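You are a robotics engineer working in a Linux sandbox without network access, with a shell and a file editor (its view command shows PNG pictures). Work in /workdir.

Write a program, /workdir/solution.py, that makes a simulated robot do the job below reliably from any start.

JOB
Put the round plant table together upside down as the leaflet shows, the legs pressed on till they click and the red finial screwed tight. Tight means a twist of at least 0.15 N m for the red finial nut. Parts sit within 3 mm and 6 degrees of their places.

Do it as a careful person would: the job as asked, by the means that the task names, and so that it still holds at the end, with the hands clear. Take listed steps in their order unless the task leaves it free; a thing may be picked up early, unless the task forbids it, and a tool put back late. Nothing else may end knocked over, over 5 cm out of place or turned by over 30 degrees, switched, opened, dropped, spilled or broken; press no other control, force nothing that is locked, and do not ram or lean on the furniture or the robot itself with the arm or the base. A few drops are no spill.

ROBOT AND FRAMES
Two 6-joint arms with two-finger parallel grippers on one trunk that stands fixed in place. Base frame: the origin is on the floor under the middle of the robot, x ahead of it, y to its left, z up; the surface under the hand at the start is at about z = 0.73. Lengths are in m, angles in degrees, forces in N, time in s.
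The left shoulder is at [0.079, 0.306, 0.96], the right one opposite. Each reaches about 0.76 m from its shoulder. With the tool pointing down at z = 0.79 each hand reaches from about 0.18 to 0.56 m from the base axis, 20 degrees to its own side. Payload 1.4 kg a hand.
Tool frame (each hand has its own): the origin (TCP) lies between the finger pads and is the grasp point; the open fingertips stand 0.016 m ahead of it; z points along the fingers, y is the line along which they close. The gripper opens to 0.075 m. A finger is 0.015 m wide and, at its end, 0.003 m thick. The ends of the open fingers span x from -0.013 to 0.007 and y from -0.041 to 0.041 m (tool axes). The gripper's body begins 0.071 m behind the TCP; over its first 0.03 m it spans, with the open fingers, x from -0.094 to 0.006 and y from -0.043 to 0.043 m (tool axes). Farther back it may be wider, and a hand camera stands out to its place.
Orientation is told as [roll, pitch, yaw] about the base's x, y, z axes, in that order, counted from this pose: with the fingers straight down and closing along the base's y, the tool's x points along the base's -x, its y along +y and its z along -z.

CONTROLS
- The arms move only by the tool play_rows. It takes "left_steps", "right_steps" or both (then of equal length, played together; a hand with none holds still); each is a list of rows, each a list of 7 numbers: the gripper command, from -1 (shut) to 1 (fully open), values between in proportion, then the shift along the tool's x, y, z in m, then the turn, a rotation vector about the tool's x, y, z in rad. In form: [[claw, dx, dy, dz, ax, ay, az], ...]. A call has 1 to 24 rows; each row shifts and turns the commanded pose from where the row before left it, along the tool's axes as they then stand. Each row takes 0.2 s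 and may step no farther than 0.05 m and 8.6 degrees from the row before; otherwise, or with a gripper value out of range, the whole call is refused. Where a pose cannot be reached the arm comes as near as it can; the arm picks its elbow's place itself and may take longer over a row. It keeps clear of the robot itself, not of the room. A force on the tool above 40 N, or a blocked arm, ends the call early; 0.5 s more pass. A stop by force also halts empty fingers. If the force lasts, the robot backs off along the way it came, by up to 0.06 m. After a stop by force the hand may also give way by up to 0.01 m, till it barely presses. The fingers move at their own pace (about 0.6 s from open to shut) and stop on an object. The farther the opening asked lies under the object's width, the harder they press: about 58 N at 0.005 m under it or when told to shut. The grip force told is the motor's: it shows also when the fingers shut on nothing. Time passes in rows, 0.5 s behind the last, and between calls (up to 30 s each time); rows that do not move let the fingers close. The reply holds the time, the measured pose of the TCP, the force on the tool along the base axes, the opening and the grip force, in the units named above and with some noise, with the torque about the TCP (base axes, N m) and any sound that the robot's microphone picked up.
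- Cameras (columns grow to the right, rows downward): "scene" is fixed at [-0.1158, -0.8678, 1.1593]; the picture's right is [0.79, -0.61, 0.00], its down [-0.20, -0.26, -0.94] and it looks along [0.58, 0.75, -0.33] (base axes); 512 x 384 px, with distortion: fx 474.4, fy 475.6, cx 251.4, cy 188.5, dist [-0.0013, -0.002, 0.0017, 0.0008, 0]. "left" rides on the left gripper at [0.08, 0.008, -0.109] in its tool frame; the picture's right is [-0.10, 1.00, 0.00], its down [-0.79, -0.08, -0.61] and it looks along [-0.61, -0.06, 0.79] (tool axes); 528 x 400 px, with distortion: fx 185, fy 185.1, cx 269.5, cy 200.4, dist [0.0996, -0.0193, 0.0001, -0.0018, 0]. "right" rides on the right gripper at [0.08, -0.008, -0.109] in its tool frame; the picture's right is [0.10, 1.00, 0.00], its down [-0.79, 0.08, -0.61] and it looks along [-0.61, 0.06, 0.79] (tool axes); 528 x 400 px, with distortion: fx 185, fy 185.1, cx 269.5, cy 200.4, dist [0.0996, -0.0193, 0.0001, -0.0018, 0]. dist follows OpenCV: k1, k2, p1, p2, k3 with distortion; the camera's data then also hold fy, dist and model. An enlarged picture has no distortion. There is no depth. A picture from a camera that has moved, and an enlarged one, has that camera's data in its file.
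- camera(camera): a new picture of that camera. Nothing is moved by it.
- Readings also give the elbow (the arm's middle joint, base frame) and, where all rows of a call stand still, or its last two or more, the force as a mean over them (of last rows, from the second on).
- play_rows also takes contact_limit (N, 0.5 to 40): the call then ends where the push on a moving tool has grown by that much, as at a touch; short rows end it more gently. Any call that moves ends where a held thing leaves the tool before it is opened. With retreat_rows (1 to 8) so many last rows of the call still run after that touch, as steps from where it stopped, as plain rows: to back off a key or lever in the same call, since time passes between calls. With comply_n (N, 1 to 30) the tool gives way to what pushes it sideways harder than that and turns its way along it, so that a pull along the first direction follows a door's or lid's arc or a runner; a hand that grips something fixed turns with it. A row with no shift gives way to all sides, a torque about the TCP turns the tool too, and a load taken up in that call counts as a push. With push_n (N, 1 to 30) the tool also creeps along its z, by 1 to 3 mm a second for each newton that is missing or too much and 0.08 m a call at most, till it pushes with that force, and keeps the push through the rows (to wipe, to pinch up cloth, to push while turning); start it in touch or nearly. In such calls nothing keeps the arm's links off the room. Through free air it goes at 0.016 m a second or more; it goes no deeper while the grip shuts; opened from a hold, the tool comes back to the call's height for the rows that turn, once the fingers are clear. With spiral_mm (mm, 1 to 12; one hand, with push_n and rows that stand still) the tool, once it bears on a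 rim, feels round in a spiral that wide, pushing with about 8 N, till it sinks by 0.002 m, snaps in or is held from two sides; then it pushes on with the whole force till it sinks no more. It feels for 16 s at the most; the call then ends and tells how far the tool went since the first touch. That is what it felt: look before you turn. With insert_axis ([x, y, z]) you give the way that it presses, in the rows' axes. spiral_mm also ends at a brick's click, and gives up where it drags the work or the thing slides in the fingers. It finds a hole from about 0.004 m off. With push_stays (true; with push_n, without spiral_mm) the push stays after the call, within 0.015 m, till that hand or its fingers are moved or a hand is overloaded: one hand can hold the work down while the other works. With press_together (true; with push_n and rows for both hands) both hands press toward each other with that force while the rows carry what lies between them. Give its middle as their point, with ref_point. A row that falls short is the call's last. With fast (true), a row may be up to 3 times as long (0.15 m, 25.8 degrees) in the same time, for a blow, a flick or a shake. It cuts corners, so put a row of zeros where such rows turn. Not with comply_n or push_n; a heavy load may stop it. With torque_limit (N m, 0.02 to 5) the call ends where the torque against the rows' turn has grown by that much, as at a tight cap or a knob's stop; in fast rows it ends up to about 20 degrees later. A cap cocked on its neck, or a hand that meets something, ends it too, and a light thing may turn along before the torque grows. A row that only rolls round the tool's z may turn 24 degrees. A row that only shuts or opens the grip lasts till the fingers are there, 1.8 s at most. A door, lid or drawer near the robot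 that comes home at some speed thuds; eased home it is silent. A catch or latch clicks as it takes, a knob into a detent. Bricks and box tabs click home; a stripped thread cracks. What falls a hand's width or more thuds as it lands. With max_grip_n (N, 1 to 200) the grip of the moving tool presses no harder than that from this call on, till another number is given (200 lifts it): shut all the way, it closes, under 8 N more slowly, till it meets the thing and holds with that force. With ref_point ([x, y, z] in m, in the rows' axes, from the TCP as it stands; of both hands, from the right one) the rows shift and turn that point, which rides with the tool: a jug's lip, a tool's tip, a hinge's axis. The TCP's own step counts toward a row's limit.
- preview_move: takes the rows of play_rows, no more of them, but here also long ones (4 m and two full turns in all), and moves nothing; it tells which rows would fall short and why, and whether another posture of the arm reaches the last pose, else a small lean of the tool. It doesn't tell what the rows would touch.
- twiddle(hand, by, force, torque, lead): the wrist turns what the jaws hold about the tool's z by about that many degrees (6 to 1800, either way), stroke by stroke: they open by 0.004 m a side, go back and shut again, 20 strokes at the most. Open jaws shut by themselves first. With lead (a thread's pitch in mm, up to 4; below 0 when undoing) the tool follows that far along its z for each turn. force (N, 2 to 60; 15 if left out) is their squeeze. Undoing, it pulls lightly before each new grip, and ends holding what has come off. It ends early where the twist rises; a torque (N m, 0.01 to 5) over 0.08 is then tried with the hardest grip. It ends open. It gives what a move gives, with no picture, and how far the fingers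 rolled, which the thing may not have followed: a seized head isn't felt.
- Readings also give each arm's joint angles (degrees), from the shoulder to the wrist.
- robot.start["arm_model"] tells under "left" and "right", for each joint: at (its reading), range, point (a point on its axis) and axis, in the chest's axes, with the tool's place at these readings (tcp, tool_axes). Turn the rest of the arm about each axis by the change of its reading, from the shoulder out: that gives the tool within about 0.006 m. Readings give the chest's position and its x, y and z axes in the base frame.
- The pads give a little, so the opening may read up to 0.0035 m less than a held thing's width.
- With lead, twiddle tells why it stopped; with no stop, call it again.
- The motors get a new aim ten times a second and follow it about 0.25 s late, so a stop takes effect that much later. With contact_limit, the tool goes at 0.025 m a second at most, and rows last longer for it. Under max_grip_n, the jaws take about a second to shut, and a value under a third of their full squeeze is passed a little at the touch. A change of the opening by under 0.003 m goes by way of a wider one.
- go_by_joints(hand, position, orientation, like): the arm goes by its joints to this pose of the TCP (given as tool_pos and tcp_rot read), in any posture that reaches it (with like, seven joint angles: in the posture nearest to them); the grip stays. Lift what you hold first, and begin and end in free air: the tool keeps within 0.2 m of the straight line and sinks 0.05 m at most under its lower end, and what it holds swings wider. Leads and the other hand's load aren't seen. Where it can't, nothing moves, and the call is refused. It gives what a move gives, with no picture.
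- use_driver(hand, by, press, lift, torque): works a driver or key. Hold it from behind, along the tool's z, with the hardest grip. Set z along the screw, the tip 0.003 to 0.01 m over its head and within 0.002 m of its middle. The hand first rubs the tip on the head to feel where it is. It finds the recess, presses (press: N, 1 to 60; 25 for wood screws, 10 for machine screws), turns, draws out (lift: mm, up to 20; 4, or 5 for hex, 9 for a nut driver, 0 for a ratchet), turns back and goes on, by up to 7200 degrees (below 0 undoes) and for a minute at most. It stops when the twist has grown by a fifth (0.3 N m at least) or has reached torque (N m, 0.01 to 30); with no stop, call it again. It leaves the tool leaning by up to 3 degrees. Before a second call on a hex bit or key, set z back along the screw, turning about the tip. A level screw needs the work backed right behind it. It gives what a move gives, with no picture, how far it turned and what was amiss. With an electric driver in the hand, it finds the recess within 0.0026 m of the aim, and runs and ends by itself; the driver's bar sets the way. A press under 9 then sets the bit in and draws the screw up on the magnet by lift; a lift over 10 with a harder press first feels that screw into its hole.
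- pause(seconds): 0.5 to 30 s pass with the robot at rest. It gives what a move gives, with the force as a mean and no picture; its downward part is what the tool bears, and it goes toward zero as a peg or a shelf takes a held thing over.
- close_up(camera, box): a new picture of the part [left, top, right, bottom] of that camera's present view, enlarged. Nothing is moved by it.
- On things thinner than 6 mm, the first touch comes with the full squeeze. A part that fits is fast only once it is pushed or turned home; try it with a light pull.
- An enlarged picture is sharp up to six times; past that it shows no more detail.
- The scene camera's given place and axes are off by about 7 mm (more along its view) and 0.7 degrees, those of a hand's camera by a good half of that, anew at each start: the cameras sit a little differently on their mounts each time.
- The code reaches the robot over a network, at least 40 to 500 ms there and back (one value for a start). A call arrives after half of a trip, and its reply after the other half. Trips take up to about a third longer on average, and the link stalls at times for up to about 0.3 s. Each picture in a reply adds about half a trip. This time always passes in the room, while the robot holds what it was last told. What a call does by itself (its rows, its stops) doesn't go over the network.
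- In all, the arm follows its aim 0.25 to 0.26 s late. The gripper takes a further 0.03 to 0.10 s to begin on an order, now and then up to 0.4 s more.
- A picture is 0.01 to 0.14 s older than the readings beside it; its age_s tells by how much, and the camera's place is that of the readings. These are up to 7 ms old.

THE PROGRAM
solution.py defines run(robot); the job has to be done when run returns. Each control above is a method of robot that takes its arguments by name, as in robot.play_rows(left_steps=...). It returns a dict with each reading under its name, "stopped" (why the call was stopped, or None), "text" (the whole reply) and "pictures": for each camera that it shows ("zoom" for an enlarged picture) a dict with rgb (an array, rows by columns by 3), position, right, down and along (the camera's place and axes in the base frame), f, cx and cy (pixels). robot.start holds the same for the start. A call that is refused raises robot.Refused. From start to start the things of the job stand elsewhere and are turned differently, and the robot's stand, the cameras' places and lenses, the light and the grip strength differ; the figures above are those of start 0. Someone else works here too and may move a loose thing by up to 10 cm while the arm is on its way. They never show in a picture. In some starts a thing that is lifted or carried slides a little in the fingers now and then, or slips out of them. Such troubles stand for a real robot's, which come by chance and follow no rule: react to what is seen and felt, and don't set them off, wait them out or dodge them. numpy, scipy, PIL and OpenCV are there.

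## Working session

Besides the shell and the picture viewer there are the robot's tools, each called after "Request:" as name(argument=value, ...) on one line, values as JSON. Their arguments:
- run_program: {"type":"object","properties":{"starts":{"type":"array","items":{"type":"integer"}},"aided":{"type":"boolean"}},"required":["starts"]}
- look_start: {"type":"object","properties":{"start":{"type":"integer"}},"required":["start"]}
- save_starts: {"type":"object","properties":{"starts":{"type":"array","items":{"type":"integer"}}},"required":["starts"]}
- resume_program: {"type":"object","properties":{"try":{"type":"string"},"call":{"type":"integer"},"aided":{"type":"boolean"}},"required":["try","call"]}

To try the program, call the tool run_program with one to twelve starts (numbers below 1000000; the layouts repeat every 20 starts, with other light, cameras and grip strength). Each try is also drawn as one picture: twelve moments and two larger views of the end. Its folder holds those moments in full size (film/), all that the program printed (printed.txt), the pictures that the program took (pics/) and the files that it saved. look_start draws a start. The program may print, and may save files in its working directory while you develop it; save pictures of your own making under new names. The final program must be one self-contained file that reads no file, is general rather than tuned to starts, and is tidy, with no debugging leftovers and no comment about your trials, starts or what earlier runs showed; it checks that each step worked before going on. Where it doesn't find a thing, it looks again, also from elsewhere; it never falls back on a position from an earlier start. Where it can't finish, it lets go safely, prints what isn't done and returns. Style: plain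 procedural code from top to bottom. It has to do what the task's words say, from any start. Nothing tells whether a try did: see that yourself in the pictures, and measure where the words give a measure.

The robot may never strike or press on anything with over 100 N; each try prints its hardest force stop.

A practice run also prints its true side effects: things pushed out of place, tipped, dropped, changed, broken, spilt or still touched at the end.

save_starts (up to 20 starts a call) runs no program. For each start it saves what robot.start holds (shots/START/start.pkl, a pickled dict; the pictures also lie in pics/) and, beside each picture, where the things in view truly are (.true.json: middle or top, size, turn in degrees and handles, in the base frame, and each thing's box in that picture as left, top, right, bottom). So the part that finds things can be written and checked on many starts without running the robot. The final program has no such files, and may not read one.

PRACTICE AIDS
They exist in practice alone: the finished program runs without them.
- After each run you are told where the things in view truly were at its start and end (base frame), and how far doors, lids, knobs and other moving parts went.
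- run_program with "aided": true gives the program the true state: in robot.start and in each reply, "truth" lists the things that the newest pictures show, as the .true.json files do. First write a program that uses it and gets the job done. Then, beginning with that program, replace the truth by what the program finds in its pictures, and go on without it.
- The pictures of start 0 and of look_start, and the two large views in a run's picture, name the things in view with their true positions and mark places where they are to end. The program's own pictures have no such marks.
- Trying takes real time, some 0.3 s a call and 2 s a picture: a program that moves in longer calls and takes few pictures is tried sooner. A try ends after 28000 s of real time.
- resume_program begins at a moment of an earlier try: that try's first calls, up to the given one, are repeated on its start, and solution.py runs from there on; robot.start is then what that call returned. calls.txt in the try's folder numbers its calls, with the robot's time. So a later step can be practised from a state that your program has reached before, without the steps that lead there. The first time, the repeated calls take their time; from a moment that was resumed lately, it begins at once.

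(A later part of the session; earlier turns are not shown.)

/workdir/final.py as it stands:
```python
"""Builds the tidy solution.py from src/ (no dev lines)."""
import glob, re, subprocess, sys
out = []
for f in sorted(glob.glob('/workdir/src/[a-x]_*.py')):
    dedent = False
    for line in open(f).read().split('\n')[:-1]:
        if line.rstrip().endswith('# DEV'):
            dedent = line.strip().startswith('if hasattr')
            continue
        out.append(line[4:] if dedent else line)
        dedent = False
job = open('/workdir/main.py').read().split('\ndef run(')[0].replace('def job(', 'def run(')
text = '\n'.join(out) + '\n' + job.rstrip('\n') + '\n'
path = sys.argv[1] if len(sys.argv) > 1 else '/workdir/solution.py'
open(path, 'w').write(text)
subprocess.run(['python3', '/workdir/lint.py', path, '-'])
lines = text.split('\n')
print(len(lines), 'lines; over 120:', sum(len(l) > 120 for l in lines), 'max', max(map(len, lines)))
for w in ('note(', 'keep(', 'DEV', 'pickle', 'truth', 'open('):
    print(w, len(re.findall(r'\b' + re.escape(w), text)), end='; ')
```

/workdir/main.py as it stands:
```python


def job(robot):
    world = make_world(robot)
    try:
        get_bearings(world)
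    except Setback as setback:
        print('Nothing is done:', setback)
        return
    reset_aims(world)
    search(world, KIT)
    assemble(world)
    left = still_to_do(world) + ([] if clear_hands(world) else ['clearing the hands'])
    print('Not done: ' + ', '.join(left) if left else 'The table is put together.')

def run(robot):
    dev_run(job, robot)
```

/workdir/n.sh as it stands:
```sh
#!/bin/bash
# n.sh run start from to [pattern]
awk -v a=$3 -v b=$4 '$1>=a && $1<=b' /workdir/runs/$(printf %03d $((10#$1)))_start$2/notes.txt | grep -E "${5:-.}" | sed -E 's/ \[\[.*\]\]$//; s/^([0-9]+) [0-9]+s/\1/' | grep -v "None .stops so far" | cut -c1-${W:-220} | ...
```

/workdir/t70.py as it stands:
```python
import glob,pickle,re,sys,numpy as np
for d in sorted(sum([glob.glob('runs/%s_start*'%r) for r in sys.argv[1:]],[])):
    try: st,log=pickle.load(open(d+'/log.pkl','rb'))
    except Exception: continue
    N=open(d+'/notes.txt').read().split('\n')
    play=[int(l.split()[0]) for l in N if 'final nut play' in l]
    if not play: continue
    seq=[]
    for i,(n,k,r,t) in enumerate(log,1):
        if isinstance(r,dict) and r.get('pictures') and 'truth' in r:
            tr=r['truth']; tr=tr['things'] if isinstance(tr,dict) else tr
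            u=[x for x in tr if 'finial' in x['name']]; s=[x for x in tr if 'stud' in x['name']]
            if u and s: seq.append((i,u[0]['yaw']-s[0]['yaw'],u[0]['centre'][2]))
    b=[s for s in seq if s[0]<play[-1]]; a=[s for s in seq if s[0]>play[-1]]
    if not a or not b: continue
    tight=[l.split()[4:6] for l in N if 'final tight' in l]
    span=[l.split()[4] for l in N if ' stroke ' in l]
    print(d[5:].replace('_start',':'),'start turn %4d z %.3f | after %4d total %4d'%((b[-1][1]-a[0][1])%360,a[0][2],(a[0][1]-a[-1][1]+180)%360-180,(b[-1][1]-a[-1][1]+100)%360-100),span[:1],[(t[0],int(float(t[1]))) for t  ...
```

```bash
cd /workdir && export OMP_NUM_THREADS=1 && cp -r src src_045; python3 t70.py 045 | sed 's/start turn//'; for s in 285 272 255 256 257 258 259 260 261 264; do echo "$s $(./n.sh 045 $s 0 2000 ' stroke' | awk '{print $NF}') $(H=500 ./n.sh 045 $s 0 2000 ' wind' | tail -9 | tr -d '<' | awk '{printf "%s:%.2f(%s) ", $3, $4, $7}') snaps $(grep -c snap runs/045_start$s/notes.txt)"; done; grep -h crack runs/045*/notes.txt | head
```

```text
045:255   119 z 0.916 | after  -88 total   31 ['150'] [('True', 2080)]
045:256    14 z 0.917 | after   19 total   33 ['150'] [('True', 2190)]
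045:257   150 z 0.916 | after -114 total   36 ['180'] [('True', 2060)]
045:258   165 z 0.916 | after -127 total   38 ['180'] [('True', 2050)]
045:259    16 z 0.917 | after   28 total   44 ['180'] [('True', 2200)]
045:260    15 z 0.917 | after   17 total   32 ['150'] [('True', 2190)]
045:261    14 z 0.917 | after   17 total   31 ['150'] [('True', 2190)]
045:264    29 z 0.917 | after    8 total   37 ['180'] [('True', 2180)]
045:272     0 z 0.917 | after   34 total   34 ['105'] [('True', 2200)]
045:285     0 z 0.917 | after   34 total   34 ['105'] [('True', 2210)]
285 157.5> 105:0.10(0.6) 105:0.13(-0.3) 84:-0.03(0.4) 88:0.27(-0.1) 92:0.25(-0.3) 96:0.37(-0.4) 100:0.43(-0.4) 104:0.46(-0.5) 4:0.50(-0.4)  snaps 4
272 157.5> 105:0.15(1.7) 105:0.10(1.3) 105:0.11(2.4) 82.6:-0.04(1.9) 86.6:0.29(0.5) 90.6:0.35(0.8) 94.6:0.40(0.8) 98.6:0.55(0.7) 103:0.50(1.1)  snaps 4
255 165.0> 150:0.08(-0.6) 150:0.06(0.5) 150:0.03(0.9) 150:0.11(-0.1) 111:-0.02(2.2) 115:0.22(1.6) 119:0.34(1.5) 123:0.40(1.7) 127:0.56(1.5)  snaps 4
256 157.5> 150:0.09(0.6) 150:0.10(-1.5) 63.6:0.02(-0.4) 67.6:0.37(-0.7) 71.6:0.28(-0.9) 75.6:0.33(-1.0) 79.6:0.41(-1.1) 83.6:0.42(-0.9) 87.6:0.59(-0.7)  snaps 4
257 172.5> 180:0.08(-0.6) 180:0.06(-1.6) 180:0.00(-0.5) 57.1:-0.04(-0.8) 61.1:0.33(-1.3) 65.1:0.40(-0.9) 69.1:0.40(-1.4) 73.1:0.48(-1.0) 77.1:0.56(-1.0)  snaps 4
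258 172.5> 180:0.02(-0.9) 180:0.04(-1.0) 180:0.03(-1.8) 47.2:0.01(0.8) 51.2:0.31(-0.9) 55.2:0.34(-1.1) 59.2:0.38(-1.0) 63.2:0.34(-0.3) 67.2:0.38(-0.9)  snaps 4
259 172.5> 180:0.08(-0.5) 180:0.06(-1.7) 180:0.09(-0.1) 20.7:0.00(-2.0) 24.7:0.30(-3.2) 28.7:0.30(-2.6) 32.7:0.35(-2.6) 36.7:0.37(-2.6) 40.7:0.39(-2.9)  snaps 4
260 165.0> 150:0.08(-0.4) 150:0.07(-0.4) 150:0.06(0.1) 150:0.06(-1.1) 70.2:-0.03(-1.0) 74.2:0.29(-1.5) 78.2:0.32(-1.5) 82.2:0.40(-1.4) 86.2:0.55(-1.2)  snaps 4
261 172.5> 150:0.06(-1.4) 150:0.04(-1.1) 150:0.03(-0.7) 150:0.09(-0.0) 71.8:0.01(1.7) 75.8:0.30(0.4) 79.8:0.38(0.2) 83.8:0.45(-0.1) 87.8:0.44(0.2)  snaps 4
264 172.5> 180:0.06(-0.7) 180:0.09(-2.7) 180:0.06(-2.1) 180:0.38(-0.2) 4.01:-0.04(0.1) 8.01:0.28(-1.6) 12:0.32(-1.6) 16:0.48(-1.4) 20:0.50(-1.6)  snaps 4
```

```bash
cd /workdir && export OMP_NUM_THREADS=1 && python3 final.py && echo && python3 -m py_compile solution.py && sed -n 1,40p solution.py && echo ... && tail -18 solution.py && grep -nE "^\s*#" solution.py | grep -v -- '-----' | cut -c1-130; grep -nE "print\(" solution.py; grep -niE "\b(trial|earlier run|start [0-9]+|layout|debug|todo|practice)\b" solution.py
```

```text
unused globals: ['TENON_SPAN', 'finger']
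duplicates: set()
2434 lines; over 120: 0 max 120
note( 0; keep( 0; DEV 0; pickle 0; truth 0; open( 0; 
"""Puts the round plant table together upside down, in the order of its leaflet.

Every part, the parts board and the hands have a solid model. Poses are found by fitting the edges of these models
to the pictures. The parts board is the reference: each picture of a hand camera tells where that hand truly is, and
this feeds a running calibration of the arm.
"""
import itertools
from contextlib import suppress

import cv2
import numpy as np
from scipy.ndimage import maximum_filter
from scipy.optimize import linprog
from scipy.sparse.csgraph import dijkstra
from scipy.spatial import ConvexHull

MM = 0.001
DEG = np.pi / 180
X, Y, Z = np.eye(3)
HANDS = ('left', 'right')


class Setback(Exception):
    """A step did not work out; the job goes on from what is seen then."""


class Stop(Setback):
    """The robot ended a move early."""


# ---------------------------------------------------------------------------------------------------------- poses

def turn(vector):
    """The rotation matrix of a rotation vector."""
    return cv2.Rodrigues(np.array(vector, float))[0]


def turn_vector(rotation):
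    return cv2.Rodrigues(np.ascontiguousarray(rotation))[0].ravel()

...
            for arm in sorted(world['arms'].values(), key=lambda arm: arm['side'] * -arm['angles'][0]):
                park(world, arm)
            return True
    return False


def run(robot):
    world = make_world(robot)
    try:
        get_bearings(world)
    except Setback as setback:
        print('Nothing is done:', setback)
        return
    reset_aims(world)
    search(world, KIT)
    assemble(world)
    left = still_to_do(world) + ([] if clear_hands(world) else ['clearing the hands'])
    print('Not done: ' + ', '.join(left) if left else 'The table is put together.')
310:# How a loose part may rest, as far as its rough outline tells: its axis that points up, and its height (mm).
508:# An arm's errors, six numbers each: joint offsets, sag per N m, backlash, the base's pose, the tool's pose, and a
509:# rest that holds only near the present posture.
710:    # The robot keeps off its own stand by its readings, so these have to be clear of it as well.
1073:# Each material's colours lie on a line from its darkest to its brightest shade. An end of it is given as the logs of
1074:# brightness, of red over green and of green over blue, where the table's top has TOP_COLOUR; last comes the scatter.
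1118:        # The floor has the colour of walnut: patches that lie mostly beyond the work area tell nothing.
1279:    # Close to a step in the ground, either height may be the right one.
1410:# Where the pads may take a part: the point (mm), the axis along which they close, the width there (mm) and a cost.
1420:# A part swings into line as the pads close on it, so the hand may take it askew, and with the very fingertips if there
1421:# is no room or reach for more: the lean and the turn in degrees, and how far the hand stays back in mm.
1425:# Which of its axes may point up when a part is set down between two grips; one that is named again is tried more often.
1743:    # The outline alone tells neither which side is up nor one stretcher from the other.
1805:            # A part that has been moved meanwhile is at odds with the older pictures.
1821:# How far a held part commonly shifts and turns in the fingers, along the tool's axes.
1845:    # How large a small part looks tells too little of how far off it is.
1905:    # A part that seems to lie a little otherwise at every look is taken all the same.
1924:    # Where the pads have little purchase, the fingers go on till they rest on what is in their way.
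1932:    # Fingertips that snap shut can flick a part away, so they meet it gently before they squeeze.
2032:# How far each part slides on over its dowels, tenons or stud.
2079:    # A leg comes down outside its corner, since the rails' ends leave it next to no room.
2086:    # The dip is the shoulder's alone, which makes its way certain.
2108:    # The fit is loose: a part that is this far on slides the rest of the way once the fingers open.
2264:    # Fingertips that touched the stretcher would mask the nut's twist.
2286:    # While the nut runs free, the twist that is felt is only the friction of the thread and of the joints.
2289:        # Where it binds without coming tight, the fingers may be rubbing, and take a higher grip.
2299:            # Bearing down keeps the table from turning along.
2189:            print('The %s is not in its place.' % part['kind'])
2405:            print('Setback:', setback)
2427:        print('Nothing is done:', setback)
2433:    print('Not done: ' + ', '.join(left) if left else 'The table is put together.')
```

```bash
cd /workdir && sed -n '/^def search(/,/^# ----/p' solution.py; cp solution.py final_v1.py; md5sum solution.py
```

```text
def search(world, kinds):
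    """Looks the bench over from ever new places till all parts of these kinds are found or no view is worth taking."""
    cells = bench_grid(world, 0.035) + 0.012 * Z
    cells = cells[distances(world['fixtures'], cells + 0.04 * Z) > 0]
    near = np.all(np.abs(apply(inverse(world['board']['T']), cells))[:, :2] < (0.22, 0.47), 1)
    weights, known = np.where(near, 1.0, 0.25), np.zeros(len(cells))
    for attempt in range(14):
        if not any(view['camera'] == 'scene' for view in world['views']):
            for arm in world['arms'].values():
                observe(world, arm)
            world['views'].append(look(world, 'scene'))
        for view in world['views']:
            if view['camera'] != 'scene':
                seen = in_sight(view, cells, scenery(world))
                known = np.maximum(known, seen * sight_quality(view['T'][:3, 3], cells))
        if attempt % 4 == 1:
            find_leaflet(world, world['views'][-4:])
        find_parts(world, world['views'])
        if attempt > 1:
            # A part that has been moved meanwhile is at odds with the older pictures.
            find_parts(world, world['views'][-2:])
        unseen = [box('hand', (-200, 300), (-480, 480), (0, 166))]
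        world['unknown'] = [dict(solids=unseen, T=world['board']['T'])] * ('leg' in missing_kinds(world))
        for part in [part for part in loose_parts(world) if 'measured' not in part]:
            review(world, part)
        if not set(kinds) & set(missing_kinds(world)):
            break
        if not go_and_look(world, cells, lambda seen: np.maximum(seen - 0.8 * known, 0) ** 2 @ weights):
            break
    world['unknown'] = []
    drop_views(world)


# --------------------------------------------------------------------------------------------- taking and leaving parts
28afacf168a71ed7eedc0ba5acf939c8  solution.py
```

Request:
run_program(starts=[300,301,302,303,304,305,306,307,308,309])

```text
start 300: the program ran to its end; ended at 863 s after 545 calls; force stops 0; side effects: none; picture: runs/046_start300/film.png
truly, at the start (base frame, m): walnut apron rail middle [0.58, -0.478, 0.751], turned 172.0 degrees; walnut bun foot middle [0.243, -0.015, 0.744], turned 17.0 degrees; walnut apron rail middle [0.548, -0.317, 0.754], turned 30.0 degrees; walnut bun foot middle [0.46, 0.361, 0.74], turned 6.0 degrees; walnut apron rail middle [0.443, -0.358, 0.754], turned 175.0 degrees; walnut bun foot middle [0.423, 0.18, 0.749], turned 14.0 degrees; walnut apron rail middle [0.578, -0.417, 0.751], turned 21.0 degrees; walnut bun foot middle [0.594, 0.216, 0.74], turned 19.0 degrees; stretcher with the stud middle [0.37, -0.355, 0.756], turned -90.0 degrees; stretcher with the middle hole middle [0.305, -0.355, 0.753], turned -90.0 degrees; turned table leg middle [0.49, 0.265, 0.817], turned -90.0 degrees; turned table leg middle [0.49, 0.203, 0.817], turned -90.0 degrees; turned table leg middle [0.49, 0.141, 0.817], turned -90.0 degrees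; turned table leg middle [0.49, 0.079, 0.817], turned -90.0 degrees; red finial nut middle [0.259, 0.264, 0.748], turned -81.0 degrees; round plant table top middle [0.405, -0.09, 0.755], turned -90.0 degrees
truly, at the end (base frame, m): walnut apron rail middle [0.344, -0.089, 0.77], turned -90.0 degrees; walnut bun foot middle [0.465, -0.029, 0.912], turned 138.0 degrees; walnut apron rail middle [0.405, -0.029, 0.77], turned 0.0 degrees; walnut bun foot middle [0.345, -0.149, 0.912], turned 5.0 degrees; walnut apron rail middle [0.465, -0.09, 0.77], turned -90.0 degrees; walnut bun foot middle [0.465, -0.149, 0.912], turned 14.0 degrees; walnut apron rail middle [0.405, -0.15, 0.77], turned 0.0 degrees; walnut bun foot middle [0.345, -0.029, 0.912], turned 20.0 degrees; stretcher with the stud middle [0.405, -0.09, 0.9], turned 45.0 degrees; stretcher with the middle hole middle [0.405, -0.089, 0.896], turned -45.0 degrees; turned table leg middle [0.464, -0.15, 0.833], turned -60.0 degrees; turned table leg middle [0.344, -0.149, 0.833], turned 166.0 degrees; turned table leg middle [0.465, -0.03, 0.833], turned -74.0 degrees; turned table leg middle [0.345, -0.029, 0.833], turned -89.0 degrees; red finial nut middle [0.405, -0.09, 0.911], turned 128.0 degrees
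The table is put together.

start 301: the program ran to its end; ended at 928 s after 557 calls; force stops 0; side effects: none; picture: runs/046_start301/film.png
truly, at the start (base frame, m): walnut apron rail middle [0.351, -0.31, 0.754], turned -79.0 degrees; walnut bun foot middle [0.31, 0.12, 0.749], turned -29.0 degrees; walnut apron rail middle [0.416, -0.232, 0.754], turned -179.0 degrees; walnut bun foot middle [0.593, 0.262, 0.74], turned -18.0 degrees; walnut apron rail middle [0.212, -0.33, 0.745], turned -142.0 degrees; walnut bun foot middle [0.199, 0.0, 0.74], turned 145.0 degrees; walnut apron rail middle [0.548, -0.519, 0.745], turned 53.0 degrees; walnut bun foot middle [0.241, 0.127, 0.74], turned -46.0 degrees; stretcher with the stud middle [0.397, -0.401, 0.752], turned -89.0 degrees; stretcher with the middle hole middle [0.574, -0.276, 0.736], turned 94.0 degrees; turned table leg middle [0.49, 0.265, 0.817], turned -90.0 degrees; turned table leg middle [0.49, 0.203, 0.817], turned -90.0 degrees; turned table leg middle [0.49, 0.141, 0.817], turned -90.0 degrees; turned table leg middle [0.49, 0.079, 0.817], turned -90.0 degrees; red finial nut middle [0.33, 0.271, 0.748], turned 28.0 degrees; round plant table top middle [0.405, -0.09, 0.755], turned -90.0 degrees
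truly, at the end (base frame, m): walnut apron rail middle [0.405, -0.03, 0.77], turned -180.0 degrees; walnut bun foot middle [0.344, -0.15, 0.912], turned 15.0 degrees; walnut apron rail middle [0.404, -0.15, 0.77], turned 180.0 degrees; walnut bun foot middle [0.344, -0.03, 0.912], turned -70.0 degrees; walnut apron rail middle [0.464, -0.091, 0.77], turned -91.0 degrees; walnut bun foot middle [0.464, -0.031, 0.912], turned 46.0 degrees; walnut apron rail middle [0.345, -0.09, 0.77], turned -90.0 degrees; walnut bun foot middle [0.464, -0.15, 0.912], turned -122.0 degrees; stretcher with the stud middle [0.405, -0.09, 0.9], turned 44.0 degrees; stretcher with the middle hole middle [0.405, -0.09, 0.896], turned -46.0 degrees; turned table leg middle [0.464, -0.15, 0.833], turned -58.0 degrees; turned table leg middle [0.344, -0.15, 0.833], turned 150.0 degrees; turned table leg middle [0.465, -0.03, 0.833], turned -75.0 degrees; turned table leg middle [0.345, -0.03, 0.833], turned -90.0 degrees; red finial nut middle [0.405, -0.09, 0.911], turned 41.0 degrees
The table is put together.

start 302: the program ran to its end; ended at 1079 s after 565 calls; force stops 0; side effects: none; picture: runs/046_start302/film.png
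truly, at the start (base frame, m): walnut apron rail middle [0.415, -0.531, 0.736], turned -23.0 degrees; walnut bun foot middle [0.297, 0.374, 0.74], turned 74.0 degrees; walnut apron rail middle [0.396, -0.407, 0.754], turned 90.0 degrees; walnut bun foot middle [0.572, 0.289, 0.74], turned 46.0 degrees; walnut apron rail middle [0.256, -0.187, 0.754], turned 95.0 degrees; walnut bun foot middle [0.213, -0.106, 0.74], turned 38.0 degrees; walnut apron rail middle [0.452, -0.354, 0.754], turned 125.0 degrees; walnut bun foot middle [0.569, 0.109, 0.743], turned -67.0 degrees; stretcher with the stud middle [0.48, -0.263, 0.752], turned -4.0 degrees; stretcher with the middle hole middle [0.306, -0.318, 0.745], turned -179.0 degrees; turned table leg middle [0.49, 0.265, 0.817], turned -90.0 degrees; turned table leg middle [0.49, 0.203, 0.817], turned -90.0 degrees; turned table leg middle [0.49, 0.141, 0.817], turned -90.0 degrees; turned table leg middle [0.49, 0.079, 0.817], turned -90.0 degrees; red finial nut middle [0.566, 0.054, 0.743], turned -174.0 degrees; yellow cloth middle [0.56, 0.429, 0.746], its own corners [[0.547, 0.525, 0.731], [0.475, 0.428, 0.731], [0.547, 0.339, 0.738], [0.656, 0.505, 0.732]], 30% lying open
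truly, at the end (base frame, m): walnut apron rail middle [0.344, -0.09, 0.77], turned -91.0 degrees; walnut bun foot middle [0.464, -0.15, 0.912], turned -46.0 degrees; walnut apron rail middle [0.404, -0.03, 0.77], turned -180.0 degrees; walnut bun foot middle [0.344, -0.15, 0.912], turned -45.0 degrees; walnut apron rail middle [0.464, -0.09, 0.77], turned 90.0 degrees; walnut bun foot middle [0.343, -0.03, 0.912], turned -160.0 degrees; walnut apron rail middle [0.404, -0.15, 0.77], turned -180.0 degrees; walnut bun foot middle [0.464, -0.03, 0.912], turned -111.0 degrees; stretcher with the stud middle [0.404, -0.09, 0.9], turned 45.0 degrees; stretcher with the middle hole middle [0.404, -0.09, 0.896], turned -45.0 degrees; turned table leg middle [0.464, -0.15, 0.833], turned -165.0 degrees; turned table leg middle [0.344, -0.15, 0.833], turned -90.0 degrees; turned table leg middle [0.464, -0.03, 0.833], turned -46.0 degrees; turned table leg middle [0.344, -0.03, 0.833], turned -90.0 degrees; red finial nut middle [0.404, -0.09, 0.911], turned 176.0 degrees; yellow cloth middle [0.56, 0.429, 0.746], its own corners [[0.547, 0.525, 0.731], [0.475, 0.428, 0.731], [0.547, 0.339, 0.738], [0.656, 0.505, 0.732]], 30% lying open
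Setback: no clear way for the right arm
The table is put together.

start 303: the program ran to its end; ended at 1011 s after 637 calls; force stops 0; side effects: none; picture: runs/046_start303/film.png
truly, at the start (base frame, m): walnut apron rail middle [0.579, -0.245, 0.745], turned -90.0 degrees; walnut bun foot middle [0.564, 0.217, 0.744], turned 25.0 degrees; walnut apron rail middle [0.529, -0.516, 0.736], turned 16.0 degrees; walnut bun foot middle [0.536, 0.161, 0.749], turned 0.0 degrees; walnut apron rail middle [0.576, -0.425, 0.736], turned -93.0 degrees; walnut bun foot middle [0.313, 0.076, 0.749], turned 53.0 degrees; walnut apron rail middle [0.363, -0.247, 0.754], turned 10.0 degrees; walnut bun foot middle [0.443, 0.203, 0.749], turned -171.0 degrees; stretcher with the stud middle [0.206, -0.263, 0.739], turned 88.0 degrees; stretcher with the middle hole middle [0.353, -0.396, 0.746], turned -124.0 degrees; turned table leg middle [0.49, 0.265, 0.817], turned -90.0 degrees; turned table leg middle [0.49, 0.203, 0.817], turned -90.0 degrees; turned table leg middle [0.49, 0.141, 0.817], turned -90.0 degrees; turned table leg middle [0.49, 0.079, 0.817], turned -90.0 degrees; red finial nut middle [0.352, 0.368, 0.739], turned 99.0 degrees; round plant table top middle [0.405, -0.09, 0.755], turned -90.0 degrees
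truly, at the end (base frame, m): walnut apron rail middle [0.404, -0.15, 0.77], turned 0.0 degrees; walnut bun foot middle [0.344, -0.03, 0.912], turned -2.0 degrees; walnut apron rail middle [0.405, -0.031, 0.77], turned 0.0 degrees; walnut bun foot middle [0.464, -0.031, 0.912], turned 58.0 degrees; walnut apron rail middle [0.344, -0.09, 0.77], turned 90.0 degrees; walnut bun foot middle [0.464, -0.15, 0.912], turned 53.0 degrees; walnut apron rail middle [0.464, -0.091, 0.77], turned 90.0 degrees; walnut bun foot middle [0.344, -0.15, 0.912], turned 84.0 degrees; stretcher with the stud middle [0.404, -0.09, 0.9], turned 44.0 degrees; stretcher with the middle hole middle [0.404, -0.09, 0.896], turned -45.0 degrees; turned table leg middle [0.464, -0.151, 0.833], turned -90.0 degrees; turned table leg middle [0.344, -0.15, 0.833], turned -151.0 degrees; turned table leg middle [0.465, -0.031, 0.833], turned -75.0 degrees; turned table leg middle [0.345, -0.03, 0.833], turned -90.0 degrees; red finial nut middle [0.404, -0.09, 0.911], turned 110.0 degrees; yellow cloth middle [0.56, 0.429, 0.746], its own corners [[0.547, 0.525, 0.731], [0.475, 0.428, 0.731], [0.547, 0.339, 0.738], [0.656, 0.505, 0.732]], 30% lying open
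Setback: the foot is not seen where it was
The table is put together.

start 304: the program ran to its end; ended at 911 s after 598 calls; force stops 0; side effects: none; picture: runs/046_start304/film.png
truly, at the start (base frame, m): walnut apron rail middle [0.548, -0.333, 0.754], turned -92.0 degrees; walnut bun foot middle [0.346, 0.133, 0.749], turned 8.0 degrees; walnut apron rail middle [0.486, -0.247, 0.754], turned -163.0 degrees; walnut bun foot middle [0.582, 0.175, 0.74], turned 161.0 degrees; walnut apron rail middle [0.22, -0.239, 0.75], turned 18.0 degrees; walnut bun foot middle [0.498, 0.335, 0.74], turned 97.0 degrees; walnut apron rail middle [0.427, -0.481, 0.754], turned 114.0 degrees; walnut bun foot middle [0.258, 0.25, 0.749], turned 147.0 degrees; stretcher with the stud middle [0.37, -0.355, 0.756], turned -90.0 degrees; stretcher with the middle hole middle [0.309, -0.341, 0.753], turned 86.0 degrees; turned table leg middle [0.49, 0.265, 0.817], turned -90.0 degrees; turned table leg middle [0.49, 0.203, 0.817], turned -90.0 degrees; turned table leg middle [0.49, 0.141, 0.817], turned -90.0 degrees; turned table leg middle [0.49, 0.079, 0.817], turned -90.0 degrees; red finial nut middle [0.233, -0.024, 0.739], turned -3.0 degrees; round plant table top middle [0.405, -0.09, 0.755], turned -90.0 degrees
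truly, at the end (base frame, m): walnut apron rail middle [0.344, -0.09, 0.77], turned -91.0 degrees; walnut bun foot middle [0.343, -0.15, 0.912], turned 8.0 degrees; walnut apron rail middle [0.404, -0.151, 0.77], turned -180.0 degrees; walnut bun foot middle [0.344, -0.03, 0.912], turned 160.0 degrees; walnut apron rail middle [0.464, -0.091, 0.77], turned 90.0 degrees; walnut bun foot middle [0.464, -0.031, 0.912], turned 147.0 degrees; walnut apron rail middle [0.404, -0.031, 0.77], turned 180.0 degrees; walnut bun foot middle [0.464, -0.15, 0.912], turned -4.0 degrees; stretcher with the stud middle [0.404, -0.09, 0.9], turned -136.0 degrees; stretcher with the middle hole middle [0.404, -0.091, 0.896], turned 134.0 degrees; turned table leg middle [0.464, -0.15, 0.833], turned -75.0 degrees; turned table leg middle [0.344, -0.15, 0.833], turned 150.0 degrees; turned table leg middle [0.464, -0.03, 0.833], turned 150.0 degrees; turned table leg middle [0.344, -0.03, 0.833], turned -91.0 degrees; red finial nut middle [0.404, -0.09, 0.911], turned 72.0 degrees
Setback: the lower slipped out of the fingers
Setback: the lower is not seen where it was
The table is put together.

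start 305: the program ran to its end; ended at 1816 s after 909 calls; force stops 0; side effects: none; picture: runs/046_start305/film.png
truly, at the start (base frame, m): walnut apron rail middle [0.316, -0.319, 0.736], turned -77.0 degrees; walnut bun foot middle [0.45, 0.151, 0.749], turned 176.0 degrees; walnut apron rail middle [0.625, -0.477, 0.754], turned 47.0 degrees; walnut bun foot middle [0.468, 0.353, 0.74], turned -105.0 degrees; walnut apron rail middle [0.682, -0.332, 0.736], turned 77.0 degrees; walnut bun foot middle [0.529, 0.117, 0.749], turned 118.0 degrees; walnut apron rail middle [0.517, -0.268, 0.754], turned -108.0 degrees; walnut bun foot middle [0.673, 0.018, 0.74], turned -103.0 degrees; stretcher with the stud middle [0.47, -0.355, 0.756], turned -90.0 degrees; stretcher with the middle hole middle [0.405, -0.355, 0.753], turned -90.0 degrees; turned table leg middle [0.59, 0.265, 0.817], turned -90.0 degrees; turned table leg middle [0.59, 0.203, 0.817], turned -90.0 degrees; turned table leg middle [0.59, 0.141, 0.817], turned -90.0 degrees; turned table leg middle [0.59, 0.079, 0.817], turned -90.0 degrees; red finial nut middle [0.318, 0.092, 0.739], turned 46.0 degrees; round plant table top middle [0.505, -0.09, 0.755], turned -90.0 degrees
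truly, at the end (base frame, m): walnut apron rail middle [0.564, -0.091, 0.77], turned 90.0 degrees; walnut bun foot middle [0.564, -0.151, 0.912], turned 17.0 degrees; walnut apron rail middle [0.503, -0.15, 0.77], turned -1.0 degrees; walnut bun foot middle [0.565, -0.031, 0.912], turned 29.0 degrees; walnut apron rail middle [0.444, -0.09, 0.77], turned -91.0 degrees; walnut bun foot middle [0.444, -0.15, 0.912], turned 133.0 degrees; walnut apron rail middle [0.505, -0.03, 0.77], turned 180.0 degrees; walnut bun foot middle [0.686, 0.015, 0.74], turned -168.0 degrees; stretcher with the stud middle [0.504, -0.09, 0.9], turned 44.0 degrees; stretcher with the middle hole middle [0.504, -0.09, 0.896], turned 135.0 degrees; turned table leg middle [0.564, -0.151, 0.833], turned -149.0 degrees; turned table leg middle [0.565, -0.031, 0.833], turned -180.0 degrees; turned table leg middle [0.444, -0.15, 0.833], turned -76.0 degrees; turned table leg middle [0.445, -0.03, 0.833], turned -92.0 degrees; red finial nut middle [0.504, -0.09, 0.911], turned -43.0 degrees
Setback: the right arm was stopped in row 1 (right hand): the held thing left the tool; the commanded pose is now the measured one
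Setback: the upper slipped out of the fingers
Setback: no grip leads the nut to its place
Setback: the fingers missed the foot
Setback: the fingers do not get down to the foot
Setback: no grip leads the foot to its place
Setback: the fingers do not get down to the foot
Setback: no grip leads the foot to its place
Setback: the left arm was stopped in row 10 (left hand): the arm was blocked (hand on something outside); the commanded pose is now the measured one
Setback: no grip leads the foot to its place
Not done: foot

start 306: the program ran to its end; ended at 969 s after 555 calls; force stops 0; side effects: none; picture: runs/046_start306/film.png
truly, at the start (base frame, m): walnut apron rail middle [0.477, -0.279, 0.754], turned 99.0 degrees; walnut bun foot middle [0.577, 0.082, 0.74], turned -112.0 degrees; walnut apron rail middle [0.582, -0.457, 0.751], turned 12.0 degrees; walnut bun foot middle [0.543, 0.256, 0.749], turned 15.0 degrees; walnut apron rail middle [0.58, -0.241, 0.745], turned 103.0 degrees; walnut bun foot middle [0.404, 0.18, 0.749], turned 0.0 degrees; walnut apron rail middle [0.482, -0.387, 0.754], turned 5.0 degrees; walnut bun foot middle [0.203, 0.071, 0.74], turned -143.0 degrees; stretcher with the stud middle [0.37, -0.355, 0.756], turned -90.0 degrees; stretcher with the middle hole middle [0.305, -0.355, 0.753], turned -90.0 degrees; turned table leg middle [0.49, 0.265, 0.817], turned -90.0 degrees; turned table leg middle [0.49, 0.203, 0.817], turned -90.0 degrees; turned table leg middle [0.49, 0.141, 0.817], turned -90.0 degrees; turned table leg middle [0.49, 0.079, 0.817], turned -90.0 degrees; red finial nut middle [0.29, 0.283, 0.748], turned -97.0 degrees; round plant table top middle [0.405, -0.09, 0.755],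 turned -90.0 degrees
truly, at the end (base frame, m): walnut apron rail middle [0.465, -0.09, 0.77], turned 90.0 degrees; walnut bun foot middle [0.344, -0.031, 0.912], turned -112.0 degrees; walnut apron rail middle [0.345, -0.091, 0.77], turned 90.0 degrees; walnut bun foot middle [0.465, -0.03, 0.912], turned -153.0 degrees; walnut apron rail middle [0.406, -0.151, 0.77], turned 1.0 degrees; walnut bun foot middle [0.345, -0.15, 0.912], turned 74.0 degrees; walnut apron rail middle [0.405, -0.03, 0.77], turned 0.0 degrees; walnut bun foot middle [0.465, -0.15, 0.912], turned 143.0 degrees; stretcher with the stud middle [0.405, -0.091, 0.9], turned 45.0 degrees; stretcher with the middle hole middle [0.406, -0.091, 0.896], turned -45.0 degrees; turned table leg middle [0.465, -0.15, 0.833], turned -74.0 degrees; turned table leg middle [0.345, -0.151, 0.833], turned -75.0 degrees; turned table leg middle [0.465, -0.03, 0.833], turned -89.0 degrees; turned table leg middle [0.345, -0.031, 0.833], turned -90.0 degrees; red finial nut middle [0.405, -0.091, 0.911], turned -73.0 degrees
The table is put together.

start 307: the program ran to its end; ended at 884 s after 546 calls; force stops 0; side effects: none; picture: runs/046_start307/film.png
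truly, at the start (base frame, m): walnut apron rail middle [0.22, 0.208, 0.75], turned 20.0 degrees; walnut bun foot middle [0.216, 0.482, 0.74], turned 172.0 degrees; walnut apron rail middle [0.444, -0.047, 0.753], turned 127.0 degrees; walnut bun foot middle [0.573, 0.531, 0.74], turned 18.0 degrees; walnut apron rail middle [0.458, 0.197, 0.754], turned 164.0 degrees; walnut bun foot middle [0.223, 0.388, 0.74], turned 37.0 degrees; walnut apron rail middle [0.686, -0.001, 0.745], turned 126.0 degrees; walnut bun foot middle [0.572, 0.364, 0.74], turned 18.0 degrees; stretcher with the stud middle [0.37, 0.095, 0.756], turned -90.0 degrees; stretcher with the middle hole middle [0.305, 0.095, 0.753], turned -90.0 degrees; turned table leg middle [0.49, 0.715, 0.817], turned -90.0 degrees; turned table leg middle [0.49, 0.653, 0.817], turned -90.0 degrees; turned table leg middle [0.49, 0.591, 0.817], turned -90.0 degrees; turned table leg middle [0.49, 0.529, 0.817], turned -90.0 degrees; red finial nut middle [0.277, 0.62, 0.748], turned -27.0 degrees; round plant table top middle [0.405, 0.36, 0.755], turned -90.0 degrees
truly, at the end (base frame, m): walnut apron rail middle [0.465, 0.36, 0.77], turned 90.0 degrees; walnut bun foot middle [0.464, 0.3, 0.912], turned -174.0 degrees; walnut apron rail middle [0.345, 0.36, 0.77], turned -90.0 degrees; walnut bun foot middle [0.345, 0.42, 0.912], turned 16.0 degrees; walnut apron rail middle [0.406, 0.42, 0.77], turned 180.0 degrees; walnut bun foot middle [0.465, 0.419, 0.912], turned -114.0 degrees; walnut apron rail middle [0.405, 0.3, 0.77], turned 180.0 degrees; walnut bun foot middle [0.344, 0.301, 0.912], turned 17.0 degrees; stretcher with the stud middle [0.405, 0.36, 0.9], turned 44.0 degrees; stretcher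 with the middle hole middle [0.405, 0.36, 0.896], turned -46.0 degrees; turned table leg middle [0.344, 0.3, 0.833], turned -87.0 degrees; turned table leg middle [0.345, 0.42, 0.833], turned -90.0 degrees; turned table leg middle [0.464, 0.3, 0.833], turned -91.0 degrees; turned table leg middle [0.465, 0.42, 0.833], turned -94.0 degrees; red finial nut middle [0.405, 0.36, 0.911], turned -148.0 degrees; round plant table top middle [0.405, 0.36, 0.755], turned -90.0 degrees
Setback: the leg slipped out of the fingers
Setback: the fingers do not get down to the foot
The table is put together.

start 308: the program ran to its end; ended at 922 s after 620 calls; force stops 0; side effects: none; picture: runs/046_start308/film.png
truly, at the start (base frame, m): walnut apron rail middle [0.567, -0.496, 0.752], turned 123.0 degrees; walnut bun foot middle [0.366, 0.287, 0.749], turned -121.0 degrees; walnut apron rail middle [0.339, -0.407, 0.754], turned 90.0 degrees; walnut bun foot middle [0.361, 0.392, 0.74], turned 60.0 degrees; walnut apron rail middle [0.574, -0.367, 0.751], turned -11.0 degrees; walnut bun foot middle [0.259, 0.162, 0.749], turned -79.0 degrees; walnut apron rail middle [0.551, -0.332, 0.754], turned -180.0 degrees; walnut bun foot middle [0.334, 0.073, 0.749], turned 98.0 degrees; stretcher with the stud middle [0.37, -0.355, 0.756], turned -90.0 degrees; stretcher with the middle hole middle [0.305, -0.355, 0.753], turned -90.0 degrees; turned table leg middle [0.49, 0.265, 0.817], turned -90.0 degrees; turned table leg middle [0.49, 0.203, 0.817], turned -90.0 degrees; turned table leg middle [0.49, 0.141, 0.817], turned -90.0 degrees; turned table leg middle [0.49, 0.079, 0.817], turned -90.0 degrees; red finial nut middle [0.6, 0.221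, 0.739], turned -141.0 degrees; round plant table top middle [0.405, -0.09, 0.755], turned -90.0 degrees
truly, at the end (base frame, m): walnut apron rail middle [0.344, -0.091, 0.77], turned -90.0 degrees; walnut bun foot middle [0.344, -0.151, 0.912], turned -123.0 degrees; walnut apron rail middle [0.463, -0.091, 0.77], turned -90.0 degrees; walnut bun foot middle [0.464, -0.031, 0.912], turned 90.0 degrees; walnut apron rail middle [0.404, -0.151, 0.77], turned 0.0 degrees; walnut bun foot middle [0.463, -0.151, 0.912], turned 128.0 degrees; walnut apron rail middle [0.404, -0.031, 0.77], turned -180.0 degrees; walnut bun foot middle [0.344, -0.03, 0.912], turned 127.0 degrees; stretcher with the stud middle [0.404, -0.091, 0.9], turned 45.0 degrees; stretcher with the middle hole middle [0.404, -0.091, 0.896], turned -45.0 degrees; turned table leg middle [0.463, -0.151, 0.833], turned -135.0 degrees; turned table leg middle [0.343, -0.151, 0.833], turned -74.0 degrees; turned table leg middle [0.464, -0.031, 0.833], turned -89.0 degrees; turned table leg middle [0.344, -0.031, 0.833], turned -90.0 degrees; red finial nut middle [0.404, -0.091, 0.911], turned 123.0 degrees
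Setback: the foot is not seen where it was
The table is put together.

start 309: the program ran to its end; ended at 909 s after 514 calls; force stops 0; side effects: none; picture: runs/046_start309/film.png
truly, at the start (base frame, m): walnut apron rail middle [0.458, 0.103, 0.754], turned 137.0 degrees; walnut bun foot middle [0.316, 0.555, 0.749], turned -14.0 degrees; walnut apron rail middle [0.546, 0.155, 0.754], turned -89.0 degrees; walnut bun foot middle [0.578, 0.513, 0.74], turned -109.0 degrees; walnut apron rail middle [0.266, 0.095, 0.754], turned -95.0 degrees; walnut bun foot middle [0.433, 0.617, 0.749], turned -31.0 degrees; walnut apron rail middle [0.429, -0.039, 0.754], turned -84.0 degrees; walnut bun foot middle [0.28, 0.627, 0.749], turned 4.0 degrees; stretcher with the stud middle [0.219, 0.154, 0.739], turned -90.0 degrees; stretcher with the middle hole middle [0.567, -0.008, 0.746], turned -29.0 degrees; turned table leg middle [0.49, 0.715, 0.817], turned -90.0 degrees; turned table leg middle [0.49, 0.653, 0.817], turned -90.0 degrees; turned table leg middle [0.49, 0.591, 0.817], turned -90.0 degrees; turned table leg middle [0.49, 0.529, 0.817], turned -90.0 degrees; red finial nut middle [0.216, 0.58, 0.739], turned -140.0 degrees; round plant table top middle [0.405, 0.36, 0.755], turned -90.0 degrees
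truly, at the end (base frame, m): walnut apron rail middle [0.405, 0.419, 0.77], turned 180.0 degrees; walnut bun foot middle [0.465, 0.419, 0.912], turned -165.0 degrees; walnut apron rail middle [0.405, 0.3, 0.77], turned -1.0 degrees; walnut bun foot middle [0.344, 0.3, 0.912], turned -66.0 degrees; walnut apron rail middle [0.465, 0.359, 0.77], turned -91.0 degrees; walnut bun foot middle [0.345, 0.42, 0.912], turned 148.0 degrees; walnut apron rail middle [0.344, 0.36, 0.77], turned 90.0 degrees; walnut bun foot middle [0.464, 0.299, 0.912], turned -147.0 degrees; stretcher with the stud middle [0.405, 0.359, 0.9], turned 44.0 degrees; stretcher with the middle hole middle [0.405, 0.359, 0.896], turned -46.0 degrees; turned table leg middle [0.344, 0.3, 0.833], turned -90.0 degrees; turned table leg middle [0.345, 0.42, 0.833], turned -91.0 degrees; turned table leg middle [0.464, 0.299, 0.833], turned -91.0 degrees; turned table leg middle [0.465, 0.419, 0.833], turned 121.0 degrees; red finial nut middle [0.405, 0.359, 0.911], turned 132.0 degrees; round plant table top middle [0.405, 0.36, 0.755], turned -90.0 degrees
The table is put together.
```

```bash
cd /workdir && md5sum solution.py final_v1.py && wc -l solution.py && ls; ls runs 2>/dev/null | tail -5; ls src
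```

```text
28afacf168a71ed7eedc0ba5acf939c8  solution.py
28afacf168a71ed7eedc0ba5acf939c8  final_v1.py
2433 solution.py
W.pkl
__pycache__
build.py
dev.py
e1.py
e2.py
e3.py
e4.py
e5.py
e6.py
e7.py
ed.py
exam.pkl
final.py
final_v1.py
grid.py
kin.py
kv.py
lint.py
m1.py
m10.py
m11.py
m12.py
m2.py
m3.py
m4.py
m5.py
m6.py
m7.py
m70.py
m71.py
m8.py
m9.py
m_drop.py
main.py
mk.sh
mont.py
n.sh
pics
pv.py
resume.txt
rs.sh
runs
shots
solution.py
src
src_013
src_017
src_018
src_020
src_022
src_025
src_027
src_031
src_033
src_040
src_045
st
start0
t1.py
t10.py
t11.py
t12.py
t13.py
t14.py
t15.py
t16.py
t17.py
t18.py
t19.py
t2.py
t20.py
t21.py
t22.py
t23.py
t24.py
t25.py
t26.py
t27.py
t28.py
t29.py
t3.py
t30.py
t31.py
t32.py
t33.py
t34.py
t35.py
t36.py
t37.py
t38.py
t39.py
t4.py
t40.py
t41.py
t42.py
t43.py
t44.py
t45.py
t46.py
t47.py
t48.py
t49.py
t5.py
t50.py
t51.py
t52.py
t53.py
t54.py
t55.py
t56.py
t57.py
t58.py
t59.py
t6.py
t60.py
t61.py
t62.py
t63.py
t64.py
t65.py
t7.py
t70.py
t8.py
t9.py
tab.py
tr.py
v
x13.pkl
046_start305
046_start306
046_start307
046_start308
046_start309
a_geom.py
b_shapes.py
c_vision.py
d_arm.py
e_look.py
f_find.py
g_plan.py
h_watch.py
i_work.py
y_dev.py
```

```bash
cd /workdir && ls runs/046_start305 runs/046_start300; cat runs/046_start305/printed.txt | tail -30; for s in 300 301 302 303 304 306 307 308 309; do echo == $s; cat runs/046_start$s/printed.txt | tail -8; done
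```

```text
runs/046_start300:
calls.txt
film
film.png
pics
printed.txt
solution.py

runs/046_start305:
calls.txt
film
film.png
pics
printed.txt
solution.py
Setback: the right arm was stopped in row 1 (right hand): the held thing left the tool; the commanded pose is now the measured one
Setback: the upper slipped out of the fingers
Setback: no grip leads the nut to its place
Setback: the fingers missed the foot
Setback: the fingers do not get down to the foot
Setback: no grip leads the foot to its place
Setback: the fingers do not get down to the foot
Setback: no grip leads the foot to its place
Setback: the left arm was stopped in row 10 (left hand): the arm was blocked (hand on something outside); the commanded pose is now the measured one
Setback: no grip leads the foot to its place
Not done: foot
== 300
The table is put together.
== 301
The table is put together.
== 302
Setback: no clear way for the right arm
The table is put together.
== 303
Setback: the foot is not seen where it was
The table is put together.
== 304
Setback: the lower slipped out of the fingers
Setback: the lower is not seen where it was
The table is put together.
== 306
The table is put together.
== 307
Setback: the leg slipped out of the fingers
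Setback: the fingers do not get down to the foot
The table is put together.
== 308
Setback: the foot is not seen where it was
The table is put together.
== 309
The table is put together.
```

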